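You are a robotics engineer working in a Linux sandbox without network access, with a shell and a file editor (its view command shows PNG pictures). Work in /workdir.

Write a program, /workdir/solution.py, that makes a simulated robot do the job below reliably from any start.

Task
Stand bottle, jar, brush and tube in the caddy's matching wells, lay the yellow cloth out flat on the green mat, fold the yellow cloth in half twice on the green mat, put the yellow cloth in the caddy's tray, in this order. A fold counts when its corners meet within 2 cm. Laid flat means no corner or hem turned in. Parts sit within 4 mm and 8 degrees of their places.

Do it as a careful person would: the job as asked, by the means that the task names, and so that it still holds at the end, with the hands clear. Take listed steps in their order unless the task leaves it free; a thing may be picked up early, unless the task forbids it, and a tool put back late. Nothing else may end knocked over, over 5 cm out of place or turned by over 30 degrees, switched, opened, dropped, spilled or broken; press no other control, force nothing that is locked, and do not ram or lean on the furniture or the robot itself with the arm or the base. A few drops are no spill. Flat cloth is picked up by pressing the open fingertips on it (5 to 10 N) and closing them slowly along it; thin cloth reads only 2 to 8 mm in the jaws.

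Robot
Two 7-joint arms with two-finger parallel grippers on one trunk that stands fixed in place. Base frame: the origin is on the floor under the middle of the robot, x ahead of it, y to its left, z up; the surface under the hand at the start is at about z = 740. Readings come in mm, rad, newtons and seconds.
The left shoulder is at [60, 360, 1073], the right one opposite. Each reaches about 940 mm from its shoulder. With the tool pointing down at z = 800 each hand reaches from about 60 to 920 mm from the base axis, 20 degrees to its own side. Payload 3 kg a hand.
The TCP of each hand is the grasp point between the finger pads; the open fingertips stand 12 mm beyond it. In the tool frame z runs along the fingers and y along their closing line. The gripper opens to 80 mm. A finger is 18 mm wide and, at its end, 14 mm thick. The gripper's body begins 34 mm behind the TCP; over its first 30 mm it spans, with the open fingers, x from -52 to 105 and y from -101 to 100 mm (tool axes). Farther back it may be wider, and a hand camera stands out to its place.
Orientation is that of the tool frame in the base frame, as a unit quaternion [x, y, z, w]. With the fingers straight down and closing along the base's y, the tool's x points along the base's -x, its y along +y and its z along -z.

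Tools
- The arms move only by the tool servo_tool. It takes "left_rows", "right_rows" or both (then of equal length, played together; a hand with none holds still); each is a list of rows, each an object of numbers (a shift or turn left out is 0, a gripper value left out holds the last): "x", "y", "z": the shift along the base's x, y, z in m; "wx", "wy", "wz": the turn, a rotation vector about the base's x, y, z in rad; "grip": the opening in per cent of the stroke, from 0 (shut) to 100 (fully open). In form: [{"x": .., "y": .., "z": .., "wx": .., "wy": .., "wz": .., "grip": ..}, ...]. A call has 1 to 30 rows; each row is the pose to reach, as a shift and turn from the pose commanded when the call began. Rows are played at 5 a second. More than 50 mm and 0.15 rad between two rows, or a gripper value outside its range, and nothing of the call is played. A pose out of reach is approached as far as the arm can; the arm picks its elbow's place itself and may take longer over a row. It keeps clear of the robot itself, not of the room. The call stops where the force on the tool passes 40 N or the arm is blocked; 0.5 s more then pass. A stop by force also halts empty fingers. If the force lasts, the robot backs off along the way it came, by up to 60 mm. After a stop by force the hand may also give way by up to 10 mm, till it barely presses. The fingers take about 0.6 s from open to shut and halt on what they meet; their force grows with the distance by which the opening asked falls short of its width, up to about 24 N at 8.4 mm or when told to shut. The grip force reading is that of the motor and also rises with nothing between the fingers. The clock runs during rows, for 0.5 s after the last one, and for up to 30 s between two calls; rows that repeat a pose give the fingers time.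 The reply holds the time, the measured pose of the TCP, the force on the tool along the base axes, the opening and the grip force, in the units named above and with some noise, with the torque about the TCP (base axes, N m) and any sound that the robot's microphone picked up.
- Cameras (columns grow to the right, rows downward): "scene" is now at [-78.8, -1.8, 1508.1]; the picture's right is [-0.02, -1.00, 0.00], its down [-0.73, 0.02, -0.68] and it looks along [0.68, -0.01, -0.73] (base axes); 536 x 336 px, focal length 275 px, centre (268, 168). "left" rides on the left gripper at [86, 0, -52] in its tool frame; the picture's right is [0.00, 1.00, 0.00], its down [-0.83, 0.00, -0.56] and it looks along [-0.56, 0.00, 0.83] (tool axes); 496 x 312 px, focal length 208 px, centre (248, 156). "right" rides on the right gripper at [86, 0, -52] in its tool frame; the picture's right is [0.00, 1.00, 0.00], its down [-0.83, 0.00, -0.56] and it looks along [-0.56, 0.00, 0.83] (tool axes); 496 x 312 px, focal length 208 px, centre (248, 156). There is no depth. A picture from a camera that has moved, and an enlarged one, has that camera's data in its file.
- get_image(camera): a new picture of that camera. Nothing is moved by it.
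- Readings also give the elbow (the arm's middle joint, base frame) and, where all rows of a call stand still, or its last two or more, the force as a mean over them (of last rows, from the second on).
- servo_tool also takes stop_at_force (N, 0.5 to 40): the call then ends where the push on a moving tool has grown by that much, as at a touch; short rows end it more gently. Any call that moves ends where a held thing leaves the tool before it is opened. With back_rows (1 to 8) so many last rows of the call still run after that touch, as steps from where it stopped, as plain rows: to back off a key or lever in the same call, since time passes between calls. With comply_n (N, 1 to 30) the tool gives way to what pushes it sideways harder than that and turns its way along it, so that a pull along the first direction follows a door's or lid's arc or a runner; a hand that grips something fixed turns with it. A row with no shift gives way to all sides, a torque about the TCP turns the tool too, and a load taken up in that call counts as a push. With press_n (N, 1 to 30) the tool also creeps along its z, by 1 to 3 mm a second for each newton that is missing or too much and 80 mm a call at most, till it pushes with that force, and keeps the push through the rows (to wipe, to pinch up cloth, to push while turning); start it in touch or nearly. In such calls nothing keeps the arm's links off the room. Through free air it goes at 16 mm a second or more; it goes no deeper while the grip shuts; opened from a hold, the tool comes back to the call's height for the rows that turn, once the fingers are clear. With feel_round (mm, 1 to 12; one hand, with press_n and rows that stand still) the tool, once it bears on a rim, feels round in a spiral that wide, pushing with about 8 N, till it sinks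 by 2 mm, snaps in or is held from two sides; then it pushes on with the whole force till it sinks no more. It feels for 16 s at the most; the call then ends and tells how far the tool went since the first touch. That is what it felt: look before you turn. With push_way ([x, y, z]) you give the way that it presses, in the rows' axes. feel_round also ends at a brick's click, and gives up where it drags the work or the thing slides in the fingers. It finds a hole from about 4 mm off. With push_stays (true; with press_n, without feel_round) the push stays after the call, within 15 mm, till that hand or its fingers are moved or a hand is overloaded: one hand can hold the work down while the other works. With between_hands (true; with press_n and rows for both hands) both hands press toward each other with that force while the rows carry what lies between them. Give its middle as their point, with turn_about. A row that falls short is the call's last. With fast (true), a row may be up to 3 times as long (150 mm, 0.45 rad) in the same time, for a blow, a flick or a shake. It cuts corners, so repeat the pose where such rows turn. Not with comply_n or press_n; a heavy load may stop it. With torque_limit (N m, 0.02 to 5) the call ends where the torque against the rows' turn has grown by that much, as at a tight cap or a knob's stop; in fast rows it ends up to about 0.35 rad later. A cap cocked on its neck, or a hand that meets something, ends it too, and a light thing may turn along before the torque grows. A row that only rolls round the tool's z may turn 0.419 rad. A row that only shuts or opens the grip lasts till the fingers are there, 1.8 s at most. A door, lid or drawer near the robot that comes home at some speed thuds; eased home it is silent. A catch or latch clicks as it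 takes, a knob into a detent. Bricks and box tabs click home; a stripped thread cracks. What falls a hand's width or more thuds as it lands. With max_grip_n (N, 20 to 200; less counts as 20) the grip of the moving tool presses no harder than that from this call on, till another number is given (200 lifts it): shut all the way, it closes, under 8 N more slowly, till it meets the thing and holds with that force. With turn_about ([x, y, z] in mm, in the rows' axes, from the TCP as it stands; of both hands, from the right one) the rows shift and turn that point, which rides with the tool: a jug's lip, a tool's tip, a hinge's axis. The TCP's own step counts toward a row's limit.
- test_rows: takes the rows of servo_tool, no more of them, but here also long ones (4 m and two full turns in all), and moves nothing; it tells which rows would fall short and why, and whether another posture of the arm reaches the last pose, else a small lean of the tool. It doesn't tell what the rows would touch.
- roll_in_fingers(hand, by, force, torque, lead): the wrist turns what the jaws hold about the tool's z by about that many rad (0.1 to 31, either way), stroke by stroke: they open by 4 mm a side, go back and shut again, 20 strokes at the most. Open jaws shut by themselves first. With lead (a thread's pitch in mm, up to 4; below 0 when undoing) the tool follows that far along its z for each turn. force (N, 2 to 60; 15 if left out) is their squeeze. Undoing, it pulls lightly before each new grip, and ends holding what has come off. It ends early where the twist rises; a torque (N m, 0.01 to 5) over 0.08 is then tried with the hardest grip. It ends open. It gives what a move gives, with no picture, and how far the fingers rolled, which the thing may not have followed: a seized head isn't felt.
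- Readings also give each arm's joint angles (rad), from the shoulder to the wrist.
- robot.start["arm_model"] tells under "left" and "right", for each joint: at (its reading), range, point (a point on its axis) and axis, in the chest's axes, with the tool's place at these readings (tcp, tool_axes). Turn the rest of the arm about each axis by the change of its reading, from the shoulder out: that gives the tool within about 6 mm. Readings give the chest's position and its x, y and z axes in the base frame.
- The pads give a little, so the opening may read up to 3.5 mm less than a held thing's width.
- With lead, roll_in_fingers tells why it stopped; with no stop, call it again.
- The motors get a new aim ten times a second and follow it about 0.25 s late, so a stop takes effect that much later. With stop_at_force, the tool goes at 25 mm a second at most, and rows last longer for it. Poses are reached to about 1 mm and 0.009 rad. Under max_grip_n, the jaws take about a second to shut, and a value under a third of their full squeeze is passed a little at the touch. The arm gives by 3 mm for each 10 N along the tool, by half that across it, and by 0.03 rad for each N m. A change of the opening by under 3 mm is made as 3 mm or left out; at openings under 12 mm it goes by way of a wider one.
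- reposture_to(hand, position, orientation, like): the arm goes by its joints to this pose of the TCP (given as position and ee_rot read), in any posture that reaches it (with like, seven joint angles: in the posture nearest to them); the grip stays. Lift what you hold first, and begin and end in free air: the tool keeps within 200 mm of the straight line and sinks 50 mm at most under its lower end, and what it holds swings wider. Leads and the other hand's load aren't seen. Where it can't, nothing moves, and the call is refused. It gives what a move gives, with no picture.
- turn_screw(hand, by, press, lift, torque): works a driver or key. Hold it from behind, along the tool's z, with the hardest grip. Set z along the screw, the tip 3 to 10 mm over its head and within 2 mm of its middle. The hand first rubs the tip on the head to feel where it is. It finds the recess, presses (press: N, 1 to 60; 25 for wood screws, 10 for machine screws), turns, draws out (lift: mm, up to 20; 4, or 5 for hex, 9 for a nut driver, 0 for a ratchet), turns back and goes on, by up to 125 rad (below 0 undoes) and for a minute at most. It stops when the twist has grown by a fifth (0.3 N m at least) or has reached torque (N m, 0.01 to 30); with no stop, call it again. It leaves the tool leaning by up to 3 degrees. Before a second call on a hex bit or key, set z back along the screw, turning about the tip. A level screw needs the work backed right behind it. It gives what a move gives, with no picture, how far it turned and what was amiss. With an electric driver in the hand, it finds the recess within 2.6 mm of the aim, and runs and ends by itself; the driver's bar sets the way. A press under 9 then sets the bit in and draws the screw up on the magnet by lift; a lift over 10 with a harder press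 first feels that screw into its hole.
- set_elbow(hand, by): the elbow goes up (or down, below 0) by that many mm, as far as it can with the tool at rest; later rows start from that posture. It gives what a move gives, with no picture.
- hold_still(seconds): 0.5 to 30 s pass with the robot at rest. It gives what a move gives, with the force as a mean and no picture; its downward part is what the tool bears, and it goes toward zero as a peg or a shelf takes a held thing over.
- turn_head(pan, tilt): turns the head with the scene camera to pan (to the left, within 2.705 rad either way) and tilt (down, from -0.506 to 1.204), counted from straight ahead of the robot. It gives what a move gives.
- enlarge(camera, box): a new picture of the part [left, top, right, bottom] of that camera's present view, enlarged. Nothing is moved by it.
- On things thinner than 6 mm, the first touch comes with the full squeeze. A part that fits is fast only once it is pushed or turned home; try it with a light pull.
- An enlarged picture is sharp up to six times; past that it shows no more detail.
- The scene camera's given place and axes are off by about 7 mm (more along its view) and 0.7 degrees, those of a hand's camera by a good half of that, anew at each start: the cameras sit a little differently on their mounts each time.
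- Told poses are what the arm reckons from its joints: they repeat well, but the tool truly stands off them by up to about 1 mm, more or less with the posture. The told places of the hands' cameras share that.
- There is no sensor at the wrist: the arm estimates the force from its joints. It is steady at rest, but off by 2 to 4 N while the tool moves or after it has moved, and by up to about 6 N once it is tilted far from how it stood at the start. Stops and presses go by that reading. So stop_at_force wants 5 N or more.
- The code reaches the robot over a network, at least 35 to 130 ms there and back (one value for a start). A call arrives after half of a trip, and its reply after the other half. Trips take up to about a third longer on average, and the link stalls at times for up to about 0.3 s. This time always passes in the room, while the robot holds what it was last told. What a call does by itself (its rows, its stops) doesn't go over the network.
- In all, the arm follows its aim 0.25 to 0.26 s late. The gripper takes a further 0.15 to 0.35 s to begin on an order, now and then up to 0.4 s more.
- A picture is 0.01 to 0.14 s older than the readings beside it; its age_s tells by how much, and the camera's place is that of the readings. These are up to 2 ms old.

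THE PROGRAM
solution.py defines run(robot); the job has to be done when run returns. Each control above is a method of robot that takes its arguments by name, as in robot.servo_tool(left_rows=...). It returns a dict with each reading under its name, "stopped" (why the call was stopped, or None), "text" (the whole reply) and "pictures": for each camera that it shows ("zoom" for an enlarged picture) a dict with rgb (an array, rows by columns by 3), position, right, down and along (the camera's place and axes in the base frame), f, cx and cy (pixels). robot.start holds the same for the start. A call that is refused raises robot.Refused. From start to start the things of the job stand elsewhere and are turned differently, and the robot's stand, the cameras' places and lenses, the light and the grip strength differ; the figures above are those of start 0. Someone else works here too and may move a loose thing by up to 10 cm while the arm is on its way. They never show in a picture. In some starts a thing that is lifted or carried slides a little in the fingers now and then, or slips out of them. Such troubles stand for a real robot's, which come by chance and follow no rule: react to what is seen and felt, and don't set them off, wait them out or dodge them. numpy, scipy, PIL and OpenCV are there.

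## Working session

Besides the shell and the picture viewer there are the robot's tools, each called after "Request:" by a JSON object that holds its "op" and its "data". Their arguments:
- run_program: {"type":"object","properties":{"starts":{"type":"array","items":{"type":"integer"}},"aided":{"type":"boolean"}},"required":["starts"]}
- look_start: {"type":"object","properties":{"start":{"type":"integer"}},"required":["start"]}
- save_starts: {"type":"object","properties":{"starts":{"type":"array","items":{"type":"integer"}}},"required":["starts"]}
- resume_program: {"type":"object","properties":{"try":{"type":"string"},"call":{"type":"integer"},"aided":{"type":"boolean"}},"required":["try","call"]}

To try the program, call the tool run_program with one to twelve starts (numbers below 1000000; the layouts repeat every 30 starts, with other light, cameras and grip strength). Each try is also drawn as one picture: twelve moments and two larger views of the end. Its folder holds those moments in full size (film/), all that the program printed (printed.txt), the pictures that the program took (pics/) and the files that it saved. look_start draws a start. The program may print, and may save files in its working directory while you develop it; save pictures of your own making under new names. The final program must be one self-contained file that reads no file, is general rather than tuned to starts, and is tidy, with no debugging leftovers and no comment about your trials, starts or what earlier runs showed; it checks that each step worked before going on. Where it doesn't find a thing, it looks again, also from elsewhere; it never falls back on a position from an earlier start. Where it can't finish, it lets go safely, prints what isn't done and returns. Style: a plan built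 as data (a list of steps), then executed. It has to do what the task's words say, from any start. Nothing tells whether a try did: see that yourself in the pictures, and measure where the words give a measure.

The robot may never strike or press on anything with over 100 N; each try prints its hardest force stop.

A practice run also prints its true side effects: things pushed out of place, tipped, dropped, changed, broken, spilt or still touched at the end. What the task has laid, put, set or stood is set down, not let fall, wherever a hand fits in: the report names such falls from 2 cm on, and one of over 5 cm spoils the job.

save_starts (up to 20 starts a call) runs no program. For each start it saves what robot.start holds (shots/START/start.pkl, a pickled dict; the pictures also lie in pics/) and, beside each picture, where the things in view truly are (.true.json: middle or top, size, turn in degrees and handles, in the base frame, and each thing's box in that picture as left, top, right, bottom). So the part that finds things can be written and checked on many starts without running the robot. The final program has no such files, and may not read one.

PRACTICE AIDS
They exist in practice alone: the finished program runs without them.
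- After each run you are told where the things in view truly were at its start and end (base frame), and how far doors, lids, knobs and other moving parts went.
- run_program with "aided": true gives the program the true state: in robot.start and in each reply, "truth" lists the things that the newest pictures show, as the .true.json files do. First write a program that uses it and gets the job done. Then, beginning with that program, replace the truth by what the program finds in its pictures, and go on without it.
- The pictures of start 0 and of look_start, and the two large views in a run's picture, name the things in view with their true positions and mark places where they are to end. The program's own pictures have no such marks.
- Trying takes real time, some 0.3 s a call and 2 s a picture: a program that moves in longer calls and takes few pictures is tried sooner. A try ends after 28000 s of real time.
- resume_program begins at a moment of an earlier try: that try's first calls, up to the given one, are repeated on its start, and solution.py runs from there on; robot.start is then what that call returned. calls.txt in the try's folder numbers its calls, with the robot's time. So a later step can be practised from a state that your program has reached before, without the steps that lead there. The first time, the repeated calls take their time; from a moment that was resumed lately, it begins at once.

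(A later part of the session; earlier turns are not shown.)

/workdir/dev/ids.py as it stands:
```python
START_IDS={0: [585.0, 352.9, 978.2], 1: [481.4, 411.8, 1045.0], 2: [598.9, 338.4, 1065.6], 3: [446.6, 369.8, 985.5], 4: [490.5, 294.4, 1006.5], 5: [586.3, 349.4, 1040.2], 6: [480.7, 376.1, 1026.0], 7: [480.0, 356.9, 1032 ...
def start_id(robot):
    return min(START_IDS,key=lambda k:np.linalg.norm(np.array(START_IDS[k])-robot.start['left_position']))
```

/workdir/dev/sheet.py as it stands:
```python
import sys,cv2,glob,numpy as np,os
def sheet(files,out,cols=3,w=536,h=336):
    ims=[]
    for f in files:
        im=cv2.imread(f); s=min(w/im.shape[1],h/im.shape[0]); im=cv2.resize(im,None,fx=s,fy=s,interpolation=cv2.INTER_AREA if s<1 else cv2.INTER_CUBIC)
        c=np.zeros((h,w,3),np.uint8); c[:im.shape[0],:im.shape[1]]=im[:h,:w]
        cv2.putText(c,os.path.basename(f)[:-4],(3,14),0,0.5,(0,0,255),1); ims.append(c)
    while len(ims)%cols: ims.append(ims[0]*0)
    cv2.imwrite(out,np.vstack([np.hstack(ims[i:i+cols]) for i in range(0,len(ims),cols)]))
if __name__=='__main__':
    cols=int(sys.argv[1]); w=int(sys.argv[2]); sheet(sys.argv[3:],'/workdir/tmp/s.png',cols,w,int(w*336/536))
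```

View /workdir/tmp/s.png

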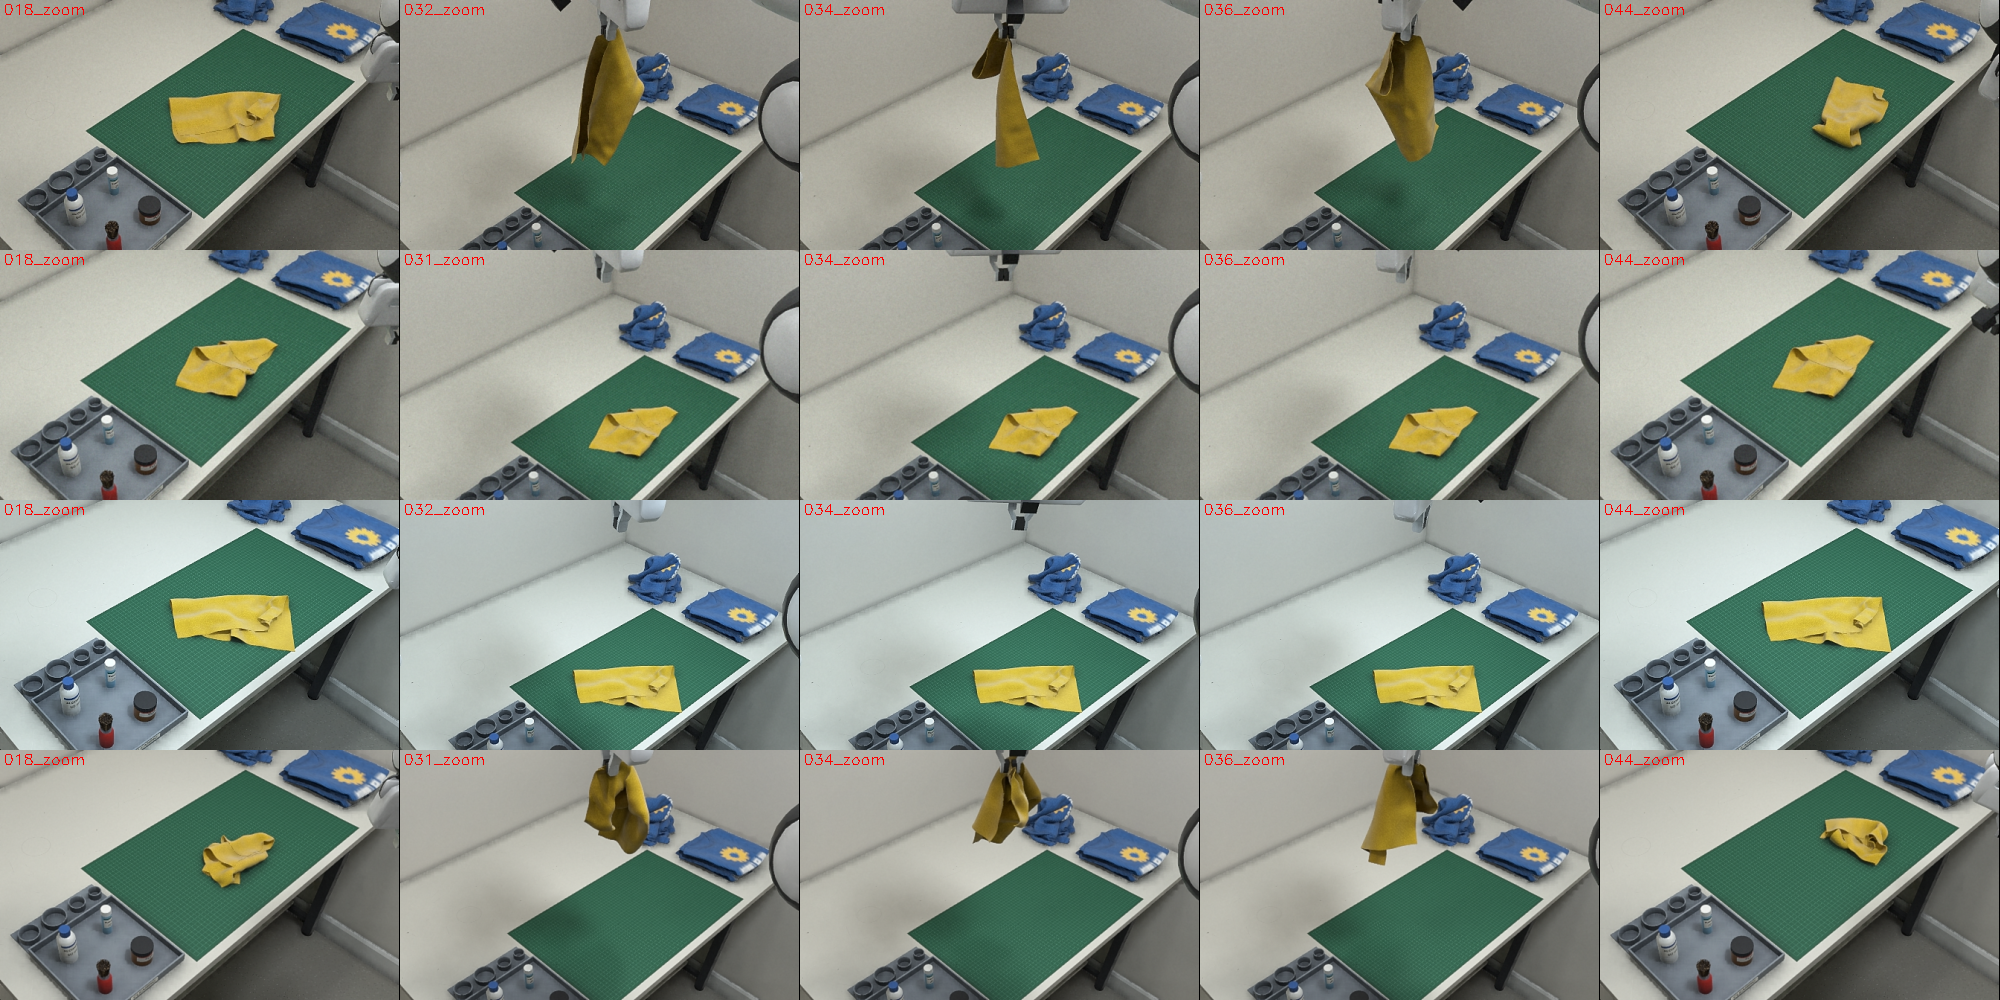

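```bash
cd /workdir; cat > dev/lib1.py <<'E'
import numpy as np, cv2, pickle, time, os
from scipy.spatial.transform import Rotation as Rot
DOWN = Rot.from_quat([0, 1, 0, 0])
SHOULDER = {'left': np.array([60., 360, 1073]), 'right': np.array([60., -360, 1073])}
def unit(v):
    v=np.asarray(v,float); return v/np.linalg.norm(v)
def rot_of(p):
    return Rot.from_rotvec([p[4], -p[3], 0]) * Rot.from_euler('z', p[5]) * DOWN
def pose(xyz, yaw, tilt=0.0, toward=0.0):
    return np.r_[xyz, tilt*np.cos(toward), tilt*np.sin(toward), yaw]
def bearing(h,p):
    d=np.asarray(p)[:2]-SHOULDER[h][:2]; return np.arctan2(d[1],d[0])
LOG=open('log.txt','w')
def log(*a): print(*[np.round(x,1).tolist() if isinstance(x,np.ndarray) else x for x in a],file=LOG,flush=True)
class Bot:
    def __init__(s, robot):
        s.r = robot; s.last = robot.start; s.shots=[]; s.yaw={'left':0.,'right':0.}; s.calls=0
    def pos(s, h): return np.array(s.last[h + '_position'], float)
    def rot(s, h): return Rot.from_quat(s.last[h + '_ee_rot'])
    def pose(s,h):
        R=s.rot(h); z=R.apply([0,0,1]); tilt=np.arccos(np.clip(-z[2],-1,1)); p=pose(s.pos(h),0,tilt,np.arctan2(z[1],z[0]))
        y=(Rot.from_rotvec([p[4],-p[3],0]).inv()*R*DOWN.inv()).as_rotvec()[2]
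        p[5]=s.yaw[h]+(y-s.yaw[h]+np.pi)%(2*np.pi)-np.pi; return p
    def keep(s, rep):
        if 'left_position' in rep: s.last = rep
        return rep
    def go(s, step=45, turn=0.14, hold=0, opts={}, grip={}, **ways):
        W={h:np.vstack([s.pose(h),np.atleast_2d(w)]) for h,w in ways.items()}
        legs=len(next(iter(W.values())))-1
        cost=np.array([max(max(np.linalg.norm(w[i+1,:3]-w[i,:3])/step,np.linalg.norm(w[i+1,3:]-w[i,3:])/turn*1.0 if np.linalg.norm(w[i+1,3:5]-w[i,3:5])<1e-6 else
             20*(rot_of(w[i]+(w[i+1]-w[i])*.05)*rot_of(w[i]).inv()).magnitude()/turn*1.1) for w in W.values()) for i in range(legs)])+1e-6
        L=np.r_[0,np.cumsum(cost)]; n=int(np.ceil(L[-1])); t=np.r_[np.linspace(0,L[-1],n+1),[L[-1]]*hold]
        P={h:np.stack([np.interp(t,L,w[:,k]) for k in range(6)],1) for h,w in W.items()}
        for i in range(0,len(t)-1,20):
            a={}
            for h,p in P.items():
                a[h+'_rows']=[dict(zip(('x','y','z','wx','wy','wz'),map(float,np.r_[(q[:3]-p[i,:3])/1000,(rot_of(q)*rot_of(p[i]).inv()).as_rotvec()])),**({'grip':grip[h]} if h in grip else {})) for q in p[i+1:i+21]]
            rep=s.keep(s.r.servo_tool(**a,**opts))
            for h,p in P.items(): s.yaw[h]=p[min(i+20,len(p)-1),5]
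            if rep['stopped']: log('STOPPED',rep['stopped']); break
        for h,p in P.items():
            e=np.linalg.norm(s.pos(h)-p[-1,:3]); er=(s.rot(h)*rot_of(p[-1]).inv()).magnitude()
            if e>6 or er>.05: log('SHORT',h,round(e,1),round(er,2),p[-1],s.last[h+'_joint angles'])
        return rep
    def shift(s,h,d,**k):
        p=s.pose(h); p[:3]+=d; return s.go(**{h:p},**k)
    def jaw(s,n=2,**g): return s.keep(s.r.servo_tool(**{h+'_rows':[dict(grip=v)]*n for h,v in g.items()}))
    def shot(s, cam, box=None, tag=''):
        rep = s.r.get_image(camera=cam) if box is None else s.r.enlarge(camera=cam, box=[int(b) for b in box])
        p = rep['pictures']['zoom' if box is not None else cam]
        s.shots.append(dict(p, cam=cam, tag=tag, truth=rep.get('truth'), state={k:v for k,v in s.last.items() if k not in('pictures','text','arm_model')}))
        return p
    def dump(s): pickle.dump(s.shots, open('shots.pkl','wb'))
    def proj(s,p,X):
        d=np.asarray(X,float)-p['position']; z=d@p['along']
        return np.stack([p['cx']+p['f']*(d@p['right'])/z, p['cy']+p['f']*(d@p['down'])/z],-1)
    def zoom(s,X,r,cam='scene',tag=''):
        if cam!='scene' or not hasattr(s,'sc'): p=s.shot(cam)
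        else: p=s.sc
        if cam=='scene': s.sc=p
        c=s.proj(p,X); q=r*p['f']/np.linalg.norm(np.array(X)-p['position']); H,W=p['rgb'].shape[:2]
        z=s.shot(cam,[max(0,c[0]-q),max(0,c[1]-q),min(W,c[0]+q),min(H,c[1]+q)],tag)
        return s.cloth(tag)
    def cloth(s,tag=''):
        for t in s.shots[-1]['truth'] or []:
            if t['name']=='yellow cloth':
                log(tag,round(s.last['time'],1),[[int(x) for x in c] for c in t['own_corners']],t['lies_open'],t['top_z']); s.cen=np.array(t['centre']); return np.array(t['own_corners'])
    def st(s,h,tag=''):
        L=s.last; log(tag,h,L['time'],L[h+'_position'],'F',L[h+'_wrist_force'],'w',L[h+'_gripper_width'],'g',L[h+'_grip_force'],L['stopped'] or '')
    def grab(s,h,xy,yaw,opening=50,force=7):
        s.go(**{h:[pose([*xy,max(830,s.pos(h)[2])],yaw),pose([*xy,790],yaw)]},grip={h:opening})
        s.go(**{h:pose([*xy,762],yaw)},step=15)
        s.keep(s.r.servo_tool(**{h+'_rows':[dict(grip=opening)]*3},press_n=force))
        s.keep(s.r.servo_tool(**{h+'_rows':[dict(grip=0)]*3},press_n=force))
        s.jaw(**{h:0}); s.st(h,'shut')
def wrap(a,lo=-np.pi/2): return (a-lo)%np.pi+lo
U=np.array([.7071,-.7071,0]); V=np.array([.7071,.7071,0]); Z=np.array([0,0,1.])
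def M(u,v,z): return np.array([827,-191,740.])+u*U+v*V+[0,0,z]
E
cat dev/lib1.py dev/ids.py > solution.py; cat >> solution.py <<'E'
def run(robot):
    b=Bot(robot); t=time.time(); k={0:0,2:1,4:2,5:3,9:4,10:5}[start_id(robot)]
    tilt=[1.57,1.57,1.3,1.3,1.8,1.8][k]
    b.go(left=pose([450,400,1000],0))
    b.grab('right',[733,-134],0)
    H=M(-200,-30,480)
    b.go(right=[pose([733,-134,1000],0),pose(H,0)],hold=3)
    c=b.zoom(H-200*Z,280); tip=c[np.argmin(c[:,2])]
    az=bearing('left',tip); d=rot_of(pose(tip,0,tilt,az)).apply([0,0,1]); g=tip+18*Z
    b.go(left=pose(g-180*d+[0,0,60],az-np.pi,tilt,az)); b.go(left=pose(g-150*d,az-np.pi,tilt,az)); b.shot('left')
    b.go(left=pose(g,az-np.pi,tilt,az),step=25); b.shot('left')
    b.jaw(4,left=0); b.st('left'); b.zoom(H-200*Z,280)
    b.go(left=pose(H-[60,-100,60],az-np.pi/2,tilt,az),right=pose(H+[0,-120,0],0)); b.zoom(H-200*Z,280)
    b.jaw(right=100); b.go(right=pose([520,-400,1200],0))
    H2=M(-200,-30,560)
    b.go(left=pose(H2,az,1.3,az),hold=3); b.st('left')
    c=b.zoom(H2-200*Z,280); tip=c[np.argmin(c[:,2])]
    az2=bearing('right',tip); d=rot_of(pose(tip,0,tilt,az2)).apply([0,0,1]); g=tip+18*Z
    b.go(right=pose(g-180*d+[0,0,60],az2+np.pi,tilt,az2)); b.go(right=pose(g-150*d,az2+np.pi,tilt,az2)); b.shot('right')
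    b.go(right=pose(g,az2+np.pi,tilt,az2),step=25); b.shot('right')
    b.jaw(4,right=0); b.st('right'); b.zoom(H-200*Z,280)
    b.go(right=pose(H+[0,-60,0],az2+np.pi/2,1.0,az2),left=pose(H2+[-100,180,0],az,1.3,az)); b.zoom(H-200*Z,280)
    b.jaw(left=100); b.go(left=pose([450,400,1100],0))
    for yaw in (2.6,1.8,1.0,0.2,-0.6,-1.4):
        b.go(right=pose(H,yaw),hold=2); b.zoom(H-200*Z,280)
    b.dump(); print(time.time()-t)
E
cat > dev/last.sh <<'E'
#!/bin/bash
# prints dirs of latest run
cd /workdir; n=$(ls runs | tail -1 | cut -d_ -f1); ls -dv runs/${n}_*
E
chmod +x dev/last.sh
```

```text
(no output)
```

Request:
{"op": "run_program", "data": {"starts": [0,2,4,5,9,10], "aided": true}}

```text
start 0: the program ran to its end; ended at 70 s after 47 calls; force stops 0; side effects: none; picture: runs/007_start0/film.png
truly, at the start (base frame, mm): alcohol bottle middle [477.0, 152.0, 788.0], turned -45.0 degrees; flux jar middle [481.0, 7.0, 765.0], turned -45.0 degrees; dusting brush middle [407.0, 74.0, 783.0], turned -45.0 degrees; swab tube middle [548.0, 81.0, 778.0], turned -45.0 degrees; yellow cloth middle [819.0, -204.0, 758.0], its own corners [[892.0, -138.0, 741.0], [866.0, -225.0, 741.0], [788.0, -258.0, 744.0], [729.0, -131.0, 741.0]], 21% lying open; caddy's tray top [481.0, 78.0, 744.0], turned -45.0 degrees; cleaning caddy middle [506.0, 103.0, 751.0], turned -45.0 degrees
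truly, at the end (base frame, mm): alcohol bottle middle [477.0, 152.0, 788.0], turned -45.0 degrees; flux jar middle [481.0, 7.0, 765.0], turned -45.0 degrees; dusting brush middle [407.0, 74.0, 783.0], turned -45.0 degrees; swab tube middle [548.0, 81.0, 778.0], turned -45.0 degrees; yellow cloth middle [686.0, -188.0, 759.0], its own corners [[654.0, -171.0, 741.0], [729.0, -203.0, 741.0], [592.0, -173.0, 747.0], [603.0, -114.0, 741.0]], 24% lying open; green mat top [827.0, -191.0, 740.0], turned -45.0 degrees; caddy's tray top [481.0, 78.0, 744.0], turned -45.0 degrees
111.6576919555664

start 2: the program ran to its end; ended at 71 s after 47 calls; force stops 0; side effects: none; picture: runs/007_start2/film.png
truly, at the start (base frame, mm): alcohol bottle middle [477.0, 152.0, 788.0], turned -45.0 degrees; flux jar middle [481.0, 7.0, 765.0], turned -45.0 degrees; dusting brush middle [407.0, 74.0, 783.0], turned -45.0 degrees; swab tube middle [548.0, 81.0, 778.0], turned -45.0 degrees; yellow cloth middle [819.0, -204.0, 758.0], its own corners [[892.0, -138.0, 741.0], [866.0, -225.0, 741.0], [788.0, -258.0, 744.0], [729.0, -131.0, 741.0]], 21% lying open; green mat top [827.0, -191.0, 740.0], turned -45.0 degrees; caddy's tray top [481.0, 78.0, 744.0], turned -45.0 degrees; cleaning caddy middle [506.0, 103.0, 751.0], turned -45.0 degrees
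truly, at the end (base frame, mm): alcohol bottle middle [477.0, 152.0, 788.0], turned -45.0 degrees; flux jar middle [481.0, 7.0, 765.0], turned -45.0 degrees; dusting brush middle [407.0, 74.0, 783.0], turned -45.0 degrees; swab tube middle [548.0, 81.0, 778.0], turned -45.0 degrees; yellow cloth middle [684.0, -184.0, 759.0], its own corners [[695.0, -187.0, 742.0], [718.0, -213.0, 741.0], [567.0, -153.0, 750.0], [610.0, -136.0, 741.0]], 22% lying open; green mat top [827.0, -191.0, 740.0], turned -45.0 degrees; caddy's tray top [481.0, 78.0, 744.0], turned -45.0 degrees
116.03485631942749

start 4: the program ran to its end; ended at 66 s after 47 calls; force stops 0; side effects: none; picture: runs/007_start4/film.png
truly, at the start (base frame, mm): alcohol bottle middle [477.0, 152.0, 788.0], turned -45.0 degrees; flux jar middle [481.0, 7.0, 765.0], turned -45.0 degrees; dusting brush middle [407.0, 74.0, 783.0], turned -45.0 degrees; swab tube middle [548.0, 81.0, 778.0], turned -45.0 degrees; yellow cloth middle [819.0, -204.0, 758.0], its own corners [[892.0, -138.0, 741.0], [866.0, -225.0, 741.0], [788.0, -258.0, 744.0], [729.0, -131.0, 741.0]], 21% lying open; green mat top [827.0, -191.0, 740.0], turned -45.0 degrees; caddy's tray top [481.0, 78.0, 744.0], turned -45.0 degrees; cleaning caddy middle [506.0, 103.0, 751.0], turned -45.0 degrees
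truly, at the end (base frame, mm): alcohol bottle middle [477.0, 152.0, 788.0], turned -45.0 degrees; flux jar middle [481.0, 7.0, 765.0], turned -45.0 degrees; dusting brush middle [407.0, 74.0, 783.0], turned -45.0 degrees; swab tube middle [548.0, 81.0, 778.0], turned -45.0 degrees; yellow cloth middle [672.0, -135.0, 761.0], its own corners [[650.0, -128.0, 741.0], [700.0, -151.0, 741.0], [613.0, -91.0, 760.0], [596.0, -93.0, 745.0]], 22% lying open; green mat top [827.0, -191.0, 740.0], turned -45.0 degrees; caddy's tray top [481.0, 78.0, 744.0], turned -45.0 degrees
103.1842315196991

start 5: the program ran to its end; ended at 67 s after 47 calls; force stops 0; side effects: none; picture: runs/007_start5/film.png
truly, at the start (base frame, mm): alcohol bottle middle [477.0, 152.0, 788.0], turned -45.0 degrees; flux jar middle [481.0, 7.0, 765.0], turned -45.0 degrees; dusting brush middle [407.0, 74.0, 783.0], turned -45.0 degrees; swab tube middle [548.0, 81.0, 778.0], turned -45.0 degrees; yellow cloth middle [819.0, -204.0, 758.0], its own corners [[892.0, -138.0, 741.0], [866.0, -225.0, 741.0], [788.0, -258.0, 744.0], [729.0, -131.0, 741.0]], 21% lying open; green mat top [827.0, -191.0, 740.0], turned -45.0 degrees; caddy's tray top [481.0, 78.0, 744.0], turned -45.0 degrees; cleaning caddy middle [506.0, 103.0, 751.0], turned -45.0 degrees
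truly, at the end (base frame, mm): alcohol bottle middle [477.0, 152.0, 788.0], turned -45.0 degrees; flux jar middle [481.0, 7.0, 765.0], turned -45.0 degrees; dusting brush middle [407.0, 74.0, 783.0], turned -45.0 degrees; swab tube middle [548.0, 81.0, 778.0], turned -45.0 degrees; yellow cloth middle [661.0, -124.0, 760.0], its own corners [[668.0, -143.0, 741.0], [706.0, -158.0, 741.0], [582.0, -69.0, 741.0], [566.0, -82.0, 741.0]], 23% lying open; green mat top [827.0, -191.0, 740.0], turned -45.0 degrees; caddy's tray top [481.0, 78.0, 744.0], turned -45.0 degrees
104.43113040924072

start 9: the program ran to its end; ended at 69 s after 47 calls; force stops 0; side effects: none; picture: runs/007_start9/film.png
truly, at the start (base frame, mm): alcohol bottle middle [477.0, 152.0, 788.0], turned -45.0 degrees; flux jar middle [481.0, 7.0, 765.0], turned -45.0 degrees; dusting brush middle [407.0, 74.0, 783.0], turned -45.0 degrees; swab tube middle [548.0, 81.0, 778.0], turned -45.0 degrees; yellow cloth middle [819.0, -204.0, 758.0], its own corners [[892.0, -138.0, 741.0], [866.0, -225.0, 741.0], [788.0, -258.0, 744.0], [729.0, -131.0, 741.0]], 21% lying open; green mat top [827.0, -191.0, 740.0], turned -45.0 degrees; caddy's tray top [481.0, 78.0, 744.0], turned -45.0 degrees; cleaning caddy middle [506.0, 103.0, 751.0], turned -45.0 degrees
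truly, at the end (base frame, mm): alcohol bottle middle [477.0, 152.0, 788.0], turned -45.0 degrees; flux jar middle [481.0, 7.0, 765.0], turned -45.0 degrees; dusting brush middle [407.0, 74.0, 783.0], turned -45.0 degrees; swab tube middle [548.0, 81.0, 778.0], turned -45.0 degrees; yellow cloth middle [695.0, -89.0, 757.0], its own corners [[663.0, -62.0, 742.0], [733.0, -128.0, 741.0], [591.0, -76.0, 743.0], [611.0, -54.0, 741.0]], 24% lying open; green mat top [827.0, -191.0, 740.0], turned -45.0 degrees; caddy's tray top [481.0, 78.0, 744.0], turned -45.0 degrees
107.55862355232239

start 10: the program ran to its end; ended at 67 s after 47 calls; force stops 0; side effects: none; picture: runs/007_start10/film.png
truly, at the start (base frame, mm): alcohol bottle middle [477.0, 152.0, 788.0], turned -45.0 degrees; flux jar middle [481.0, 7.0, 765.0], turned -45.0 degrees; dusting brush middle [407.0, 74.0, 783.0], turned -45.0 degrees; swab tube middle [548.0, 81.0, 778.0], turned -45.0 degrees; yellow cloth middle [819.0, -204.0, 758.0], its own corners [[892.0, -138.0, 741.0], [866.0, -225.0, 741.0], [788.0, -258.0, 744.0], [729.0, -131.0, 741.0]], 21% lying open; green mat top [827.0, -191.0, 740.0], turned -45.0 degrees; caddy's tray top [481.0, 78.0, 744.0], turned -45.0 degrees; cleaning caddy middle [506.0, 103.0, 751.0], turned -45.0 degrees
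truly, at the end (base frame, mm): alcohol bottle middle [477.0, 152.0, 788.0], turned -45.0 degrees; flux jar middle [481.0, 7.0, 765.0], turned -45.0 degrees; dusting brush middle [407.0, 74.0, 783.0], turned -45.0 degrees; swab tube middle [548.0, 81.0, 778.0], turned -45.0 degrees; yellow cloth middle [680.0, -88.0, 758.0], its own corners [[656.0, -62.0, 745.0], [722.0, -113.0, 741.0], [594.0, -40.0, 741.0], [593.0, -47.0, 765.0]], 23% lying open; green mat top [827.0, -191.0, 740.0], turned -45.0 degrees; caddy's tray top [481.0, 78.0, 744.0], turned -45.0 degrees
104.4382016658783
```

```bash
cd /workdir; ds=$(dev/last.sh); for d in $ds; do echo $d; cat $d/log.txt | cut -c1-200 | head -14; done; python3 dev/sheet.py 6 330 $(for d in $ds; do ls $d/pics/*zoom.png | head -6; done)
```

```text
runs/007_start0
shut right 8.5 [733.2, -134.5, 755.9] F [-1.7, -1.1, 7.3] w 2.8 g 24.1 
 11.9 [[695, -94, 922], [720, -104, 910], [591, -79, 1067], [620, -65, 1140]] 0.13 1219.0
SHORT left 75.0 0.72 [572.7, -0.5, 988.1, 1.3, -0.9, -3.8] [1.981, -1.723, -1.688, 2.487, -2.859, 0.782, -1.285]
SHORT left 116.4 0.72 [597.3, -17.7, 928.1, 1.3, -0.9, -3.8] [1.99, -1.716, -1.688, 2.478, -2.852, 0.775, -1.29]
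SHORT left 237.4 0.68 [720.0, -104.0, 928.0, 1.3, -0.9, -3.8] [2.026, -1.724, -1.684, 2.442, -2.864, 0.775, -1.323]
 left 24.1 [561.5, 61.6, 989.9] F [-0.9, -1.6, 0.8] w 0.0 g 17.7 
 24.1 [[689, -92, 922], [721, -101, 910], [589, -77, 1068], [620, -65, 1140]] 0.13 1219.0
 27.1 [[687, -218, 927], [724, -224, 914], [590, -204, 1072], [621, -187, 1144]] 0.13 1223.0
 left 35.2 [664.2, -70.6, 1300.6] F [-0.3, -0.3, -1.1] w 0.0 g 18.3 
 35.2 [[654, -171, 741], [729, -203, 741], [592, -173, 747], [603, -114, 741]] 0.24 806.0
SHORT right 117.1 1.04 [482.5, -225.6, 819.1, 1.5, 0.5, 3.4] [1.236, -1.721, -1.958, 2.82, -2.852, 0.759, -1.185]
SHORT right 175.5 1.02 [511.1, -216.5, 759.1, 1.5, 0.5, 3.4] [1.243, -1.712, -1.957, 2.813, -2.859, 0.752, -1.19]
SHORT right 249.9 1.03 [654.0, -171.0, 759.0, 1.5, 0.5, 3.4] [1.251, -1.717, -1.957, 2.808, -2.859, 0.756, -1.189]
 right 46.6 [495.8, -273.6, 923.0] F [-1.3, 0.1, -0.4] w 0.0 g 16.6 
runs/007_start2
shut right 9.4 [733.7, -133.6, 757.1] F [-0.2, -0.6, 7.1] w 2.6 g 42.4 
 12.8 [[693, -94, 919], [696, -109, 906], [600, -81, 1069], [617, -62, 1149]] 0.11 1223.0
SHORT left 75.6 0.74 [551.1, -2.2, 984.1, 1.3, -0.9, -3.8] [1.955, -1.717, -1.703, 2.531, -2.857, 0.778, -1.269]
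SHORT left 117.4 0.73 [575.3, -20.0, 924.1, 1.3, -0.9, -3.8] [1.962, -1.716, -1.703, 2.527, -2.864, 0.784, -1.269]
SHORT left 237.4 0.7 [696.0, -109.0, 924.0, 1.3, -0.9, -3.8] [1.998, -1.723, -1.7, 2.489, -2.861, 0.775, -1.312]
 left 25.3 [543.4, 61.2, 987.1] F [-0.3, 1.1, 2.7] w 0.0 g 32.5 
 25.3 [[687, -91, 919], [701, -111, 906], [602, -85, 1069], [615, -54, 1150]] 0.12 1223.0
 28.4 [[683, -219, 923], [701, -242, 911], [598, -202, 1073], [616, -170, 1153]] 0.13 1226.0
 left 36.5 [664.1, -71.7, 1300.3] F [-1.2, 0.2, 1.1] w 0.0 g 32.6 
 36.5 [[695, -187, 742], [718, -213, 741], [567, -153, 750], [610, -136, 741]] 0.22 806.0
SHORT right 114.5 1.02 [542.3, -252.2, 819.1, 1.5, 0.3, 3.4] [1.337, -1.723, -1.881, 2.719, -2.85, 0.827, -1.11]
SHORT right 175.9 1.01 [571.6, -245.7, 759.1, 1.5, 0.3, 3.4] [1.335, -1.717, -1.887, 2.716, -2.862, 0.815, -1.112]
SHORT right 253.6 1.0 [718.0, -213.0, 759.0, 1.5, 0.3, 3.4] [1.356, -1.714, -1.88, 2.704, -2.861, 0.82, -1.117]
 right 47.9 [541.4, -292.3, 923.1] F [-1.7, 1.6, 0.2] w 0.0 g 31.0 
runs/007_start4
shut right 8.7 [733.7, -133.9, 755.8] F [-0.3, -1.7, 6.8] w 2.7 g 23.0 
 12.0 [[691, -101, 914], [718, -109, 901], [594, -21, 1076], [626, -30, 1150]] 0.13 1221.0
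SHORT left 97.7 0.91 [576.8, -8.3, 1027.1, 1.1, -0.8, -3.8] [2.466, -0.225, -1.957, 2.641, 0.023, -0.571, -2.541]
SHORT left 135.5 0.89 [600.3, -25.1, 959.1, 1.1, -0.8, -3.8] [2.506, -0.213, -2.002, 2.637, 0.0, -0.571, -2.527]
SHORT left 263.7 0.87 [718.0, -109.0, 919.0, 1.1, -0.8, -3.8] [2.841, -0.178, -2.356, 2.599, -0.093, -0.567, -2.433]
 left 22.2 [557.2, 74.9, 1018.6] F [-0.1, 1.2, 0.9] w 0.0 g 17.8 
 22.2 [[681, -91, 913], [708, -102, 899], [609, -16, 1074], [626, -30, 1150]] 0.13 1221.0
SHORT left 110.2 0.58 [604.4, 29.2, 1160.0, 1.1, -0.8, -2.2] [2.559, -0.209, -2.025, 2.548, 0.002, -0.567, -2.327]
SHORT right 68.3 0.01 [664.4, -190.8, 1220.0, 0.0, 0.0, 0.0] [0.321, 0.318, 0.07, 1.269, -0.023, 1.562, 0.387]
 23.4 [[684, -162, 917], [709, -176, 904], [612, -68, 1075], [627, -81, 1152]] 0.13 1223.0
SHORT left 35.7 0.25 [664.4, -70.8, 1300.0, 1.1, -0.8, -0.6] [2.857, -0.569, -1.731, 1.628, 1.346, -0.567, -2.033]
 left 30.9 [652.5, -53.5, 1271.1] F [0.1, 1.1, 0.2] w 0.0 g 18.5 
 30.9 [[650, -128, 741], [700, -151, 741], [613, -91, 760], [596, -93, 745]] 0.22 813.0
SHORT right 129.4 1.23 [488.6, -191.5, 867.1, 1.2, 0.5, 3.5] [1.431, -0.274, -1.255, 2.958, 0.049, -0.574, -2.34]
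runs/007_start5
shut right 9.5 [733.3, -133.9, 756.1] F [-0.3, -0.4, 6.8] w 2.8 g 25.7 
 12.9 [[700, -97, 923], [706, -114, 912], [605, -87, 1066], [611, -75, 1144]] 0.11 1220.0
SHORT left 93.5 0.87 [566.2, -11.4, 1038.1, 1.0, -0.8, -3.8] [2.428, -0.18, -1.913, 2.653, -0.019, -0.569, -2.512]
SHORT left 131.5 0.87 [589.5, -28.5, 970.1, 1.0, -0.8, -3.8] [2.421, -0.185, -1.909, 2.651, -0.031, -0.567, -2.512]
SHORT left 266.7 0.85 [706.0, -114.0, 930.0, 1.0, -0.8, -3.8] [2.471, -0.206, -1.946, 2.635, 0.0, -0.569, -2.56]
 left 23.4 [545.3, 74.4, 1029.8] F [-2.4, -1.8, -0.3] w 0.0 g 20.5 
 23.4 [[696, -94, 923], [707, -110, 911], [607, -87, 1065], [613, -77, 1143]] 0.11 1220.0
SHORT left 97.3 0.54 [604.4, 29.2, 1160.0, 1.0, -0.8, -2.2] [2.396, -0.202, -1.85, 2.56, 0.01, -0.569, -2.297]
SHORT right 69.1 0.0 [664.4, -190.8, 1220.0, 0.0, 0.0, 0.0] [0.325, 0.318, 0.065, 1.265, -0.019, 1.56, 0.386]
 24.6 [[701, -168, 927], [707, -184, 917], [604, -135, 1068], [611, -126, 1145]] 0.12 1222.0
SHORT left 30.1 0.22 [664.4, -70.8, 1300.0, 1.0, -0.8, -0.6] [2.859, -0.59, -1.714, 1.604, 1.354, -0.571, -2.053]
 left 32.5 [653.6, -56.3, 1275.9] F [-3.5, -2.7, -0.1] w 0.0 g 20.7 
 32.5 [[668, -143, 741], [706, -158, 741], [582, -69, 741], [566, -82, 741]] 0.23 800.0
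SHORT right 60.9 0.58 [504.7, -201.3, 867.1, 1.2, 0.4, 3.5] [1.532, -1.375, -1.792, 2.747, -2.854, 0.764, -1.143]
runs/007_start9
shut right 9.3 [734.1, -133.6, 756.3] F [-1.2, -1.2, 7.3] w 2.7 g 40.8 
 12.6 [[687, -87, 920], [698, -108, 908], [611, -81, 1064], [613, -83, 1142]] 0.11 1218.0
SHORT left 129.0 1.25 [556.7, -4.3, 945.1, 1.5, -1.1, -3.8] [1.787, -1.721, -1.789, 2.583, -2.861, 0.681, -0.874]
SHORT left 164.7 1.24 [580.2, -21.6, 891.9, 1.5, -1.1, -3.8] [1.798, -1.714, -1.784, 2.578, -2.861, 0.688, -0.878]
SHORT left 281.7 1.23 [698.0, -108.0, 926.0, 1.5, -1.1, -3.8] [1.81, -1.724, -1.78, 2.567, -2.854, 0.688, -0.902]
 left 24.4 [528.7, 113.9, 963.5] F [0.8, 2.1, -1.0] w 0.0 g 29.3 
 24.4 [[677, -79, 921], [700, -111, 908], [605, -78, 1065], [612, -81, 1143]] 0.12 1218.0
SHORT left 206.5 0.66 [604.4, 29.2, 1160.0, 1.5, -1.1, -2.2] [1.841, -1.723, -1.74, 2.545, -2.855, 0.679, -0.85]
SHORT right 99.6 0.0 [664.4, -190.8, 1220.0, 0.0, 0.0, 0.0] [0.358, 0.365, 0.082, 1.201, -0.03, 1.578, 0.435]
 25.9 [[676, -90, 922], [700, -127, 909], [602, -92, 1067], [613, -100, 1142]] 0.12 1219.0
 left 35.0 [664.0, -71.1, 1300.1] F [1.3, 2.5, 0.8] w 0.0 g 29.2 
 35.0 [[663, -62, 742], [733, -128, 741], [591, -76, 743], [611, -54, 741]] 0.24 796.0
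SHORT right 167.1 1.35 [567.3, -185.1, 778.1, 1.7, 0.6, 3.5] [1.452, -1.723, -1.871, 2.635, -2.855, 0.731, -0.845]
SHORT right 221.5 1.34 [594.9, -175.6, 724.9, 1.7, 0.6, 3.5] [1.459, -1.721, -1.869, 2.634, -2.857, 0.738, -0.846]
runs/007_start10
shut right 8.5 [733.1, -133.8, 756.0] F [0.6, -0.9, 7.4] w 2.9 g 36.2 
 11.9 [[690, -93, 922], [704, -108, 910], [614, -85, 1064], [615, -86, 1144]] 0.11 1220.0
SHORT left 127.9 1.25 [562.2, -5.0, 947.1, 1.5, -1.1, -3.8] [1.801, -1.723, -1.78, 2.573, -2.85, 0.689, -0.892]
SHORT left 165.0 1.24 [585.8, -22.1, 893.9, 1.5, -1.1, -3.8] [1.805, -1.728, -1.782, 2.567, -2.864, 0.689, -0.888]
SHORT left 281.6 1.22 [704.0, -108.0, 928.0, 1.5, -1.1, -3.8] [1.824, -1.717, -1.772, 2.555, -2.855, 0.689, -0.899]
 left 23.6 [533.0, 112.9, 964.9] F [-0.5, 2.1, -1.5] w 0.0 g 27.6 
 23.6 [[683, -87, 922], [704, -110, 910], [606, -79, 1065], [614, -84, 1144]] 0.12 1220.0
SHORT left 209.6 0.68 [604.4, 29.2, 1160.0, 1.5, -1.1, -2.2] [1.843, -1.723, -1.747, 2.539, -2.859, 0.681, -0.871]
SHORT right 99.8 0.0 [664.4, -190.8, 1220.0, 0.0, 0.0, 0.0] [0.379, 0.367, 0.056, 1.197, -0.019, 1.581, 0.428]
 24.5 [[683, -129, 924], [704, -153, 913], [600, -92, 1067], [615, -103, 1144]] 0.12 1220.0
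 left 32.8 [664.3, -70.3, 1300.3] F [0.1, 1.4, -0.3] w 0.0 g 28.3 
 32.8 [[656, -62, 745], [722, -113, 741], [594, -40, 741], [593, -47, 765]] 0.23 798.0
SHORT right 168.4 1.36 [557.8, -174.3, 778.1, 1.7, 0.6, 3.5] [1.452, -1.721, -1.878, 2.646, -2.859, 0.719, -0.838]
SHORT right 222.4 1.35 [585.1, -164.1, 724.9, 1.7, 0.6, 3.5] [1.461, -1.716, -1.876, 2.641, -2.854, 0.714, -0.845]
```

View /workdir/tmp/s.png

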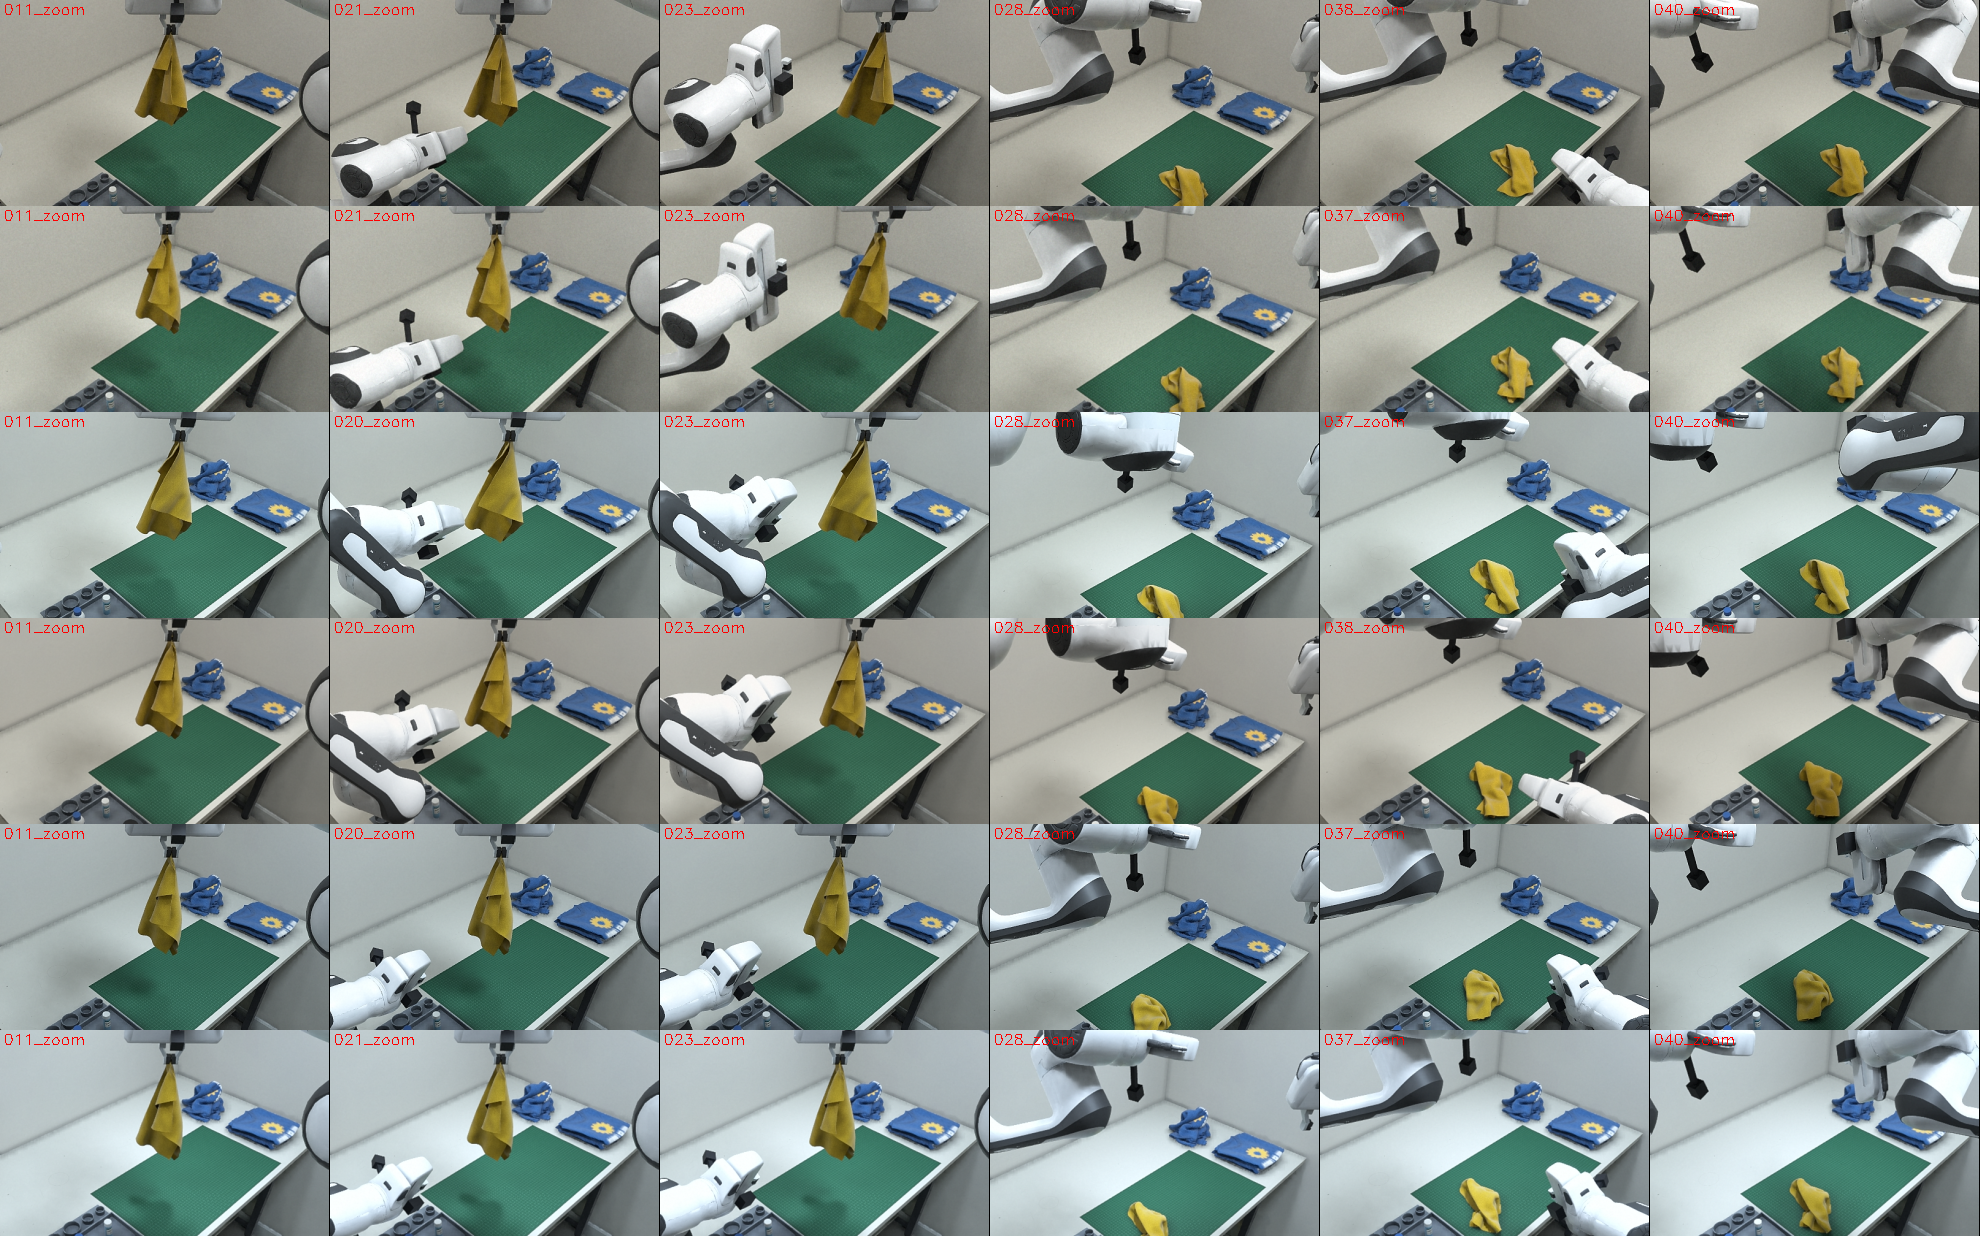

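```bash
cd /workdir; cat dev/lib1.py dev/ids.py > solution.py; cat >> solution.py <<'E'
def run(robot):
    b=Bot(robot); t=time.time(); k={0:0,2:1,4:2,5:3,9:4,10:5}[start_id(robot)]
    b.go(left=pose([450,400,1000],0))
    d=unit([-.33,.94]); a=np.arctan2(d[1],d[0])
    inset,ang,op=[(25,0,50),(18,0,40),(15,np.pi/2,50),(8,np.pi/2,50),(30,np.pi/2,40),(25,np.pi/2,60)][k]
    xy=np.array([788,-258])+inset*d; yaw=wrap(a+ang)
    b.grab('right',xy,yaw,op); b.shot('right')
    H=M(-190,-50,480)
    b.go(right=[pose([*xy,1000],yaw),pose(H,yaw),pose(H,-1.2)],hold=3); b.st('right')
    for yaw in (-1.2,-.4,.4,1.2,2.0):
        b.go(right=pose(H,yaw),hold=2); b.zoom(H-200*Z,280)
    b.dump()
E
cat > dev/ik.py <<'E'
import pickle,numpy as np,sys
from scipy.spatial.transform import Rotation as Rot
from scipy.optimize import least_squares
DOWN = Rot.from_quat([0, 1, 0, 0])
def rot_of(p): return Rot.from_rotvec([p[4], -p[3], 0]) * Rot.from_euler('z', p[5]) * DOWN
def pose(xyz, yaw, tilt=0.0, toward=0.0): return np.r_[xyz, tilt*np.cos(toward), tilt*np.sin(toward), yaw]
AM=pickle.load(open('/workdir/shots/0/start.pkl','rb'))['arm_model']
def rv(a,t):
    K=np.array([[0,-a[2],a[1]],[a[2],0,-a[0]],[-a[1],a[0],0]]); return np.eye(3)+np.sin(t)*K+(1-np.cos(t))*K@K
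def fk(h,q,full=False):
    m=AM[h]; R=np.eye(3); t=np.zeros(3); P=[];A=[]
    for i in range(7):
        a=np.array(m['axis'][i]); a=a/np.linalg.norm(a); p=np.array(m['point'][i])+[0,0,1073]
        P.append(R@p+t); A.append(R@a)
        Ri=rv(a,q[i]-m['at'][i]); t=t+R@(p-Ri@p); R=R@Ri
    X=R@(np.array(m['tcp'])+[0,0,1073])+t; Rt=R@np.array(m['tool_axes']).T
    return (X,Rt,np.array(P),np.array(A)) if full else (X,Rt)
def ik(h,p,q0,it=40):
    lim=np.array(AM[h]['range']); q=np.array(q0,float); Rg=rot_of(p).as_matrix(); mid=lim.mean(1); half=(lim[:,1]-lim[:,0])/2
    for _ in range(it):
        X,R,P,A=fk(h,q,True); e=np.r_[(p[:3]-X)/300,Rot.from_matrix(Rg@R.T).as_rotvec()]
        J=np.vstack([np.cross(A,X-P).T/300,A.T]); Ji=J.T@np.linalg.inv(J@J.T+1e-3*np.eye(6))
        g=-((q-mid)/half)**7*0.3
        dq=Ji@e+(np.eye(7)-np.linalg.pinv(J)@J)@g; dq*=min(1,0.2/np.abs(dq).max()); q=np.clip(q+dq,lim[:,0],lim[:,1])
    X,R=fk(h,q); return q,np.linalg.norm(X-p[:3]),np.linalg.norm(Rot.from_matrix(Rg@R.T).as_rotvec()),np.min(np.r_[q-lim[:,0],lim[:,1]-q])
def follow(h,ways,q=None,n=8):
    if q is None: q=np.array(AM[h]['at'])
    p=pose(fk(h,AM[h]['at'])[0],0)
    for w in ways:
        for t in np.linspace(0,1,n+1)[1:]: q,e,er,m=ik(h,p+(w-p)*t,q,8)
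        p=w
    return ik(h,p,q,30)
U=np.array([.7071,-.7071,0]); V=np.array([.7071,.7071,0]); Z=np.array([0,0,1.])
def M(u,v,z): return np.array([827,-191,740.])+u*U+v*V+[0,0,z]
if __name__=='__main__':
  for h,azs in (('left',(-30,-60,-90,-120,-150)),('right',(20,50,80,110,140))):
    for z in (180,300):
      for tilt in (45,60,75,90):
        out=[]
        for az in azs:
            a=np.radians(az); q,e,er,m=follow(h,[pose(M(-220,-20,z),a,np.radians(tilt),a)])
            out.append(f'{az}: {e:3.0f} {er:.2f} m{m:.2f}')
        print(h,z,tilt,' | '.join(out))
E
python3 dev/ik.py
```

```text
left 180 45 -30:   0 0.00 m0.34 | -60:   0 0.00 m0.59 | -90:   0 0.00 m1.05 | -120:   0 0.00 m0.88 | -150:   0 0.00 m0.44
left 180 60 -30:   8 0.04 m0.00 | -60:   0 0.00 m0.83 | -90:   0 0.00 m1.00 | -120:   0 0.00 m0.79 | -150:  20 0.03 m0.29
left 180 75 -30: 101 0.45 m0.00 | -60:   0 0.00 m0.55 | -90:   0 0.00 m0.94 | -120:   0 0.00 m0.69 | -150:  40 0.05 m0.25
left 180 90 -30:  49 0.37 m0.00 | -60:   0 0.00 m0.49 | -90:   0 0.00 m0.86 | -120:   0 0.00 m0.57 | -150:  56 0.07 m0.07
left 300 45 -30:   0 0.00 m0.59 | -60:   0 0.00 m0.82 | -90:   0 0.00 m1.26 | -120:   0 0.00 m1.04 | -150:  12 0.01 m0.48
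left 300 60 -30:   0 0.00 m0.17 | -60:   0 0.00 m0.81 | -90:   0 0.00 m1.25 | -120:   0 0.00 m0.97 | -150:  27 0.03 m0.20
left 300 75 -30:  51 0.23 m0.00 | -60:   0 0.00 m0.68 | -90:   0 0.00 m1.21 | -120:   0 0.00 m0.89 | -150:  40 0.04 m0.35
left 300 90 -30:  34 0.43 m0.00 | -60:   0 0.00 m0.48 | -90:   0 0.00 m1.13 | -120:   0 0.00 m0.79 | -150:  45 0.05 m0.17
right 180 45 20:   0 0.00 m0.26 | 50:   0 0.00 m0.41 | 80:   0 0.00 m1.09 | 110:   0 0.00 m1.08 | 140:   0 0.00 m0.85
right 180 60 20:  26 0.11 m0.00 | 50:   0 0.00 m0.60 | 80:   0 0.00 m1.09 | 110:   0 0.00 m1.01 | 140:   0 0.00 m0.69
right 180 75 20:  96 0.43 m0.00 | 50:   0 0.00 m0.40 | 80:   0 0.00 m1.10 | 110:   0 0.00 m0.91 | 140:   0 0.00 m0.49
right 180 90 20: 103 0.46 m0.00 | 50:   0 0.00 m0.36 | 80:   0 0.00 m1.00 | 110:   0 0.00 m0.79 | 140:   3 0.01 m0.20
right 300 45 20:   0 0.00 m0.56 | 50:   0 0.00 m0.78 | 80:   0 0.00 m1.11 | 110:   0 0.00 m1.27 | 140:   0 0.00 m0.98
right 300 60 20:   0 0.00 m0.57 | 50:   0 0.00 m0.87 | 80:   0 0.00 m1.08 | 110:   0 0.00 m1.21 | 140:   0 0.00 m0.82
right 300 75 20:   0 0.00 m0.11 | 50:   0 0.00 m0.53 | 80:   0 0.00 m1.05 | 110:   0 0.00 m1.13 | 140:   0 0.00 m0.67
right 300 90 20:  36 0.28 m0.00 | 50:   0 0.00 m0.35 | 80:   0 0.00 m1.04 | 110:   0 0.00 m1.04 | 140:   0 0.00 m0.52
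```

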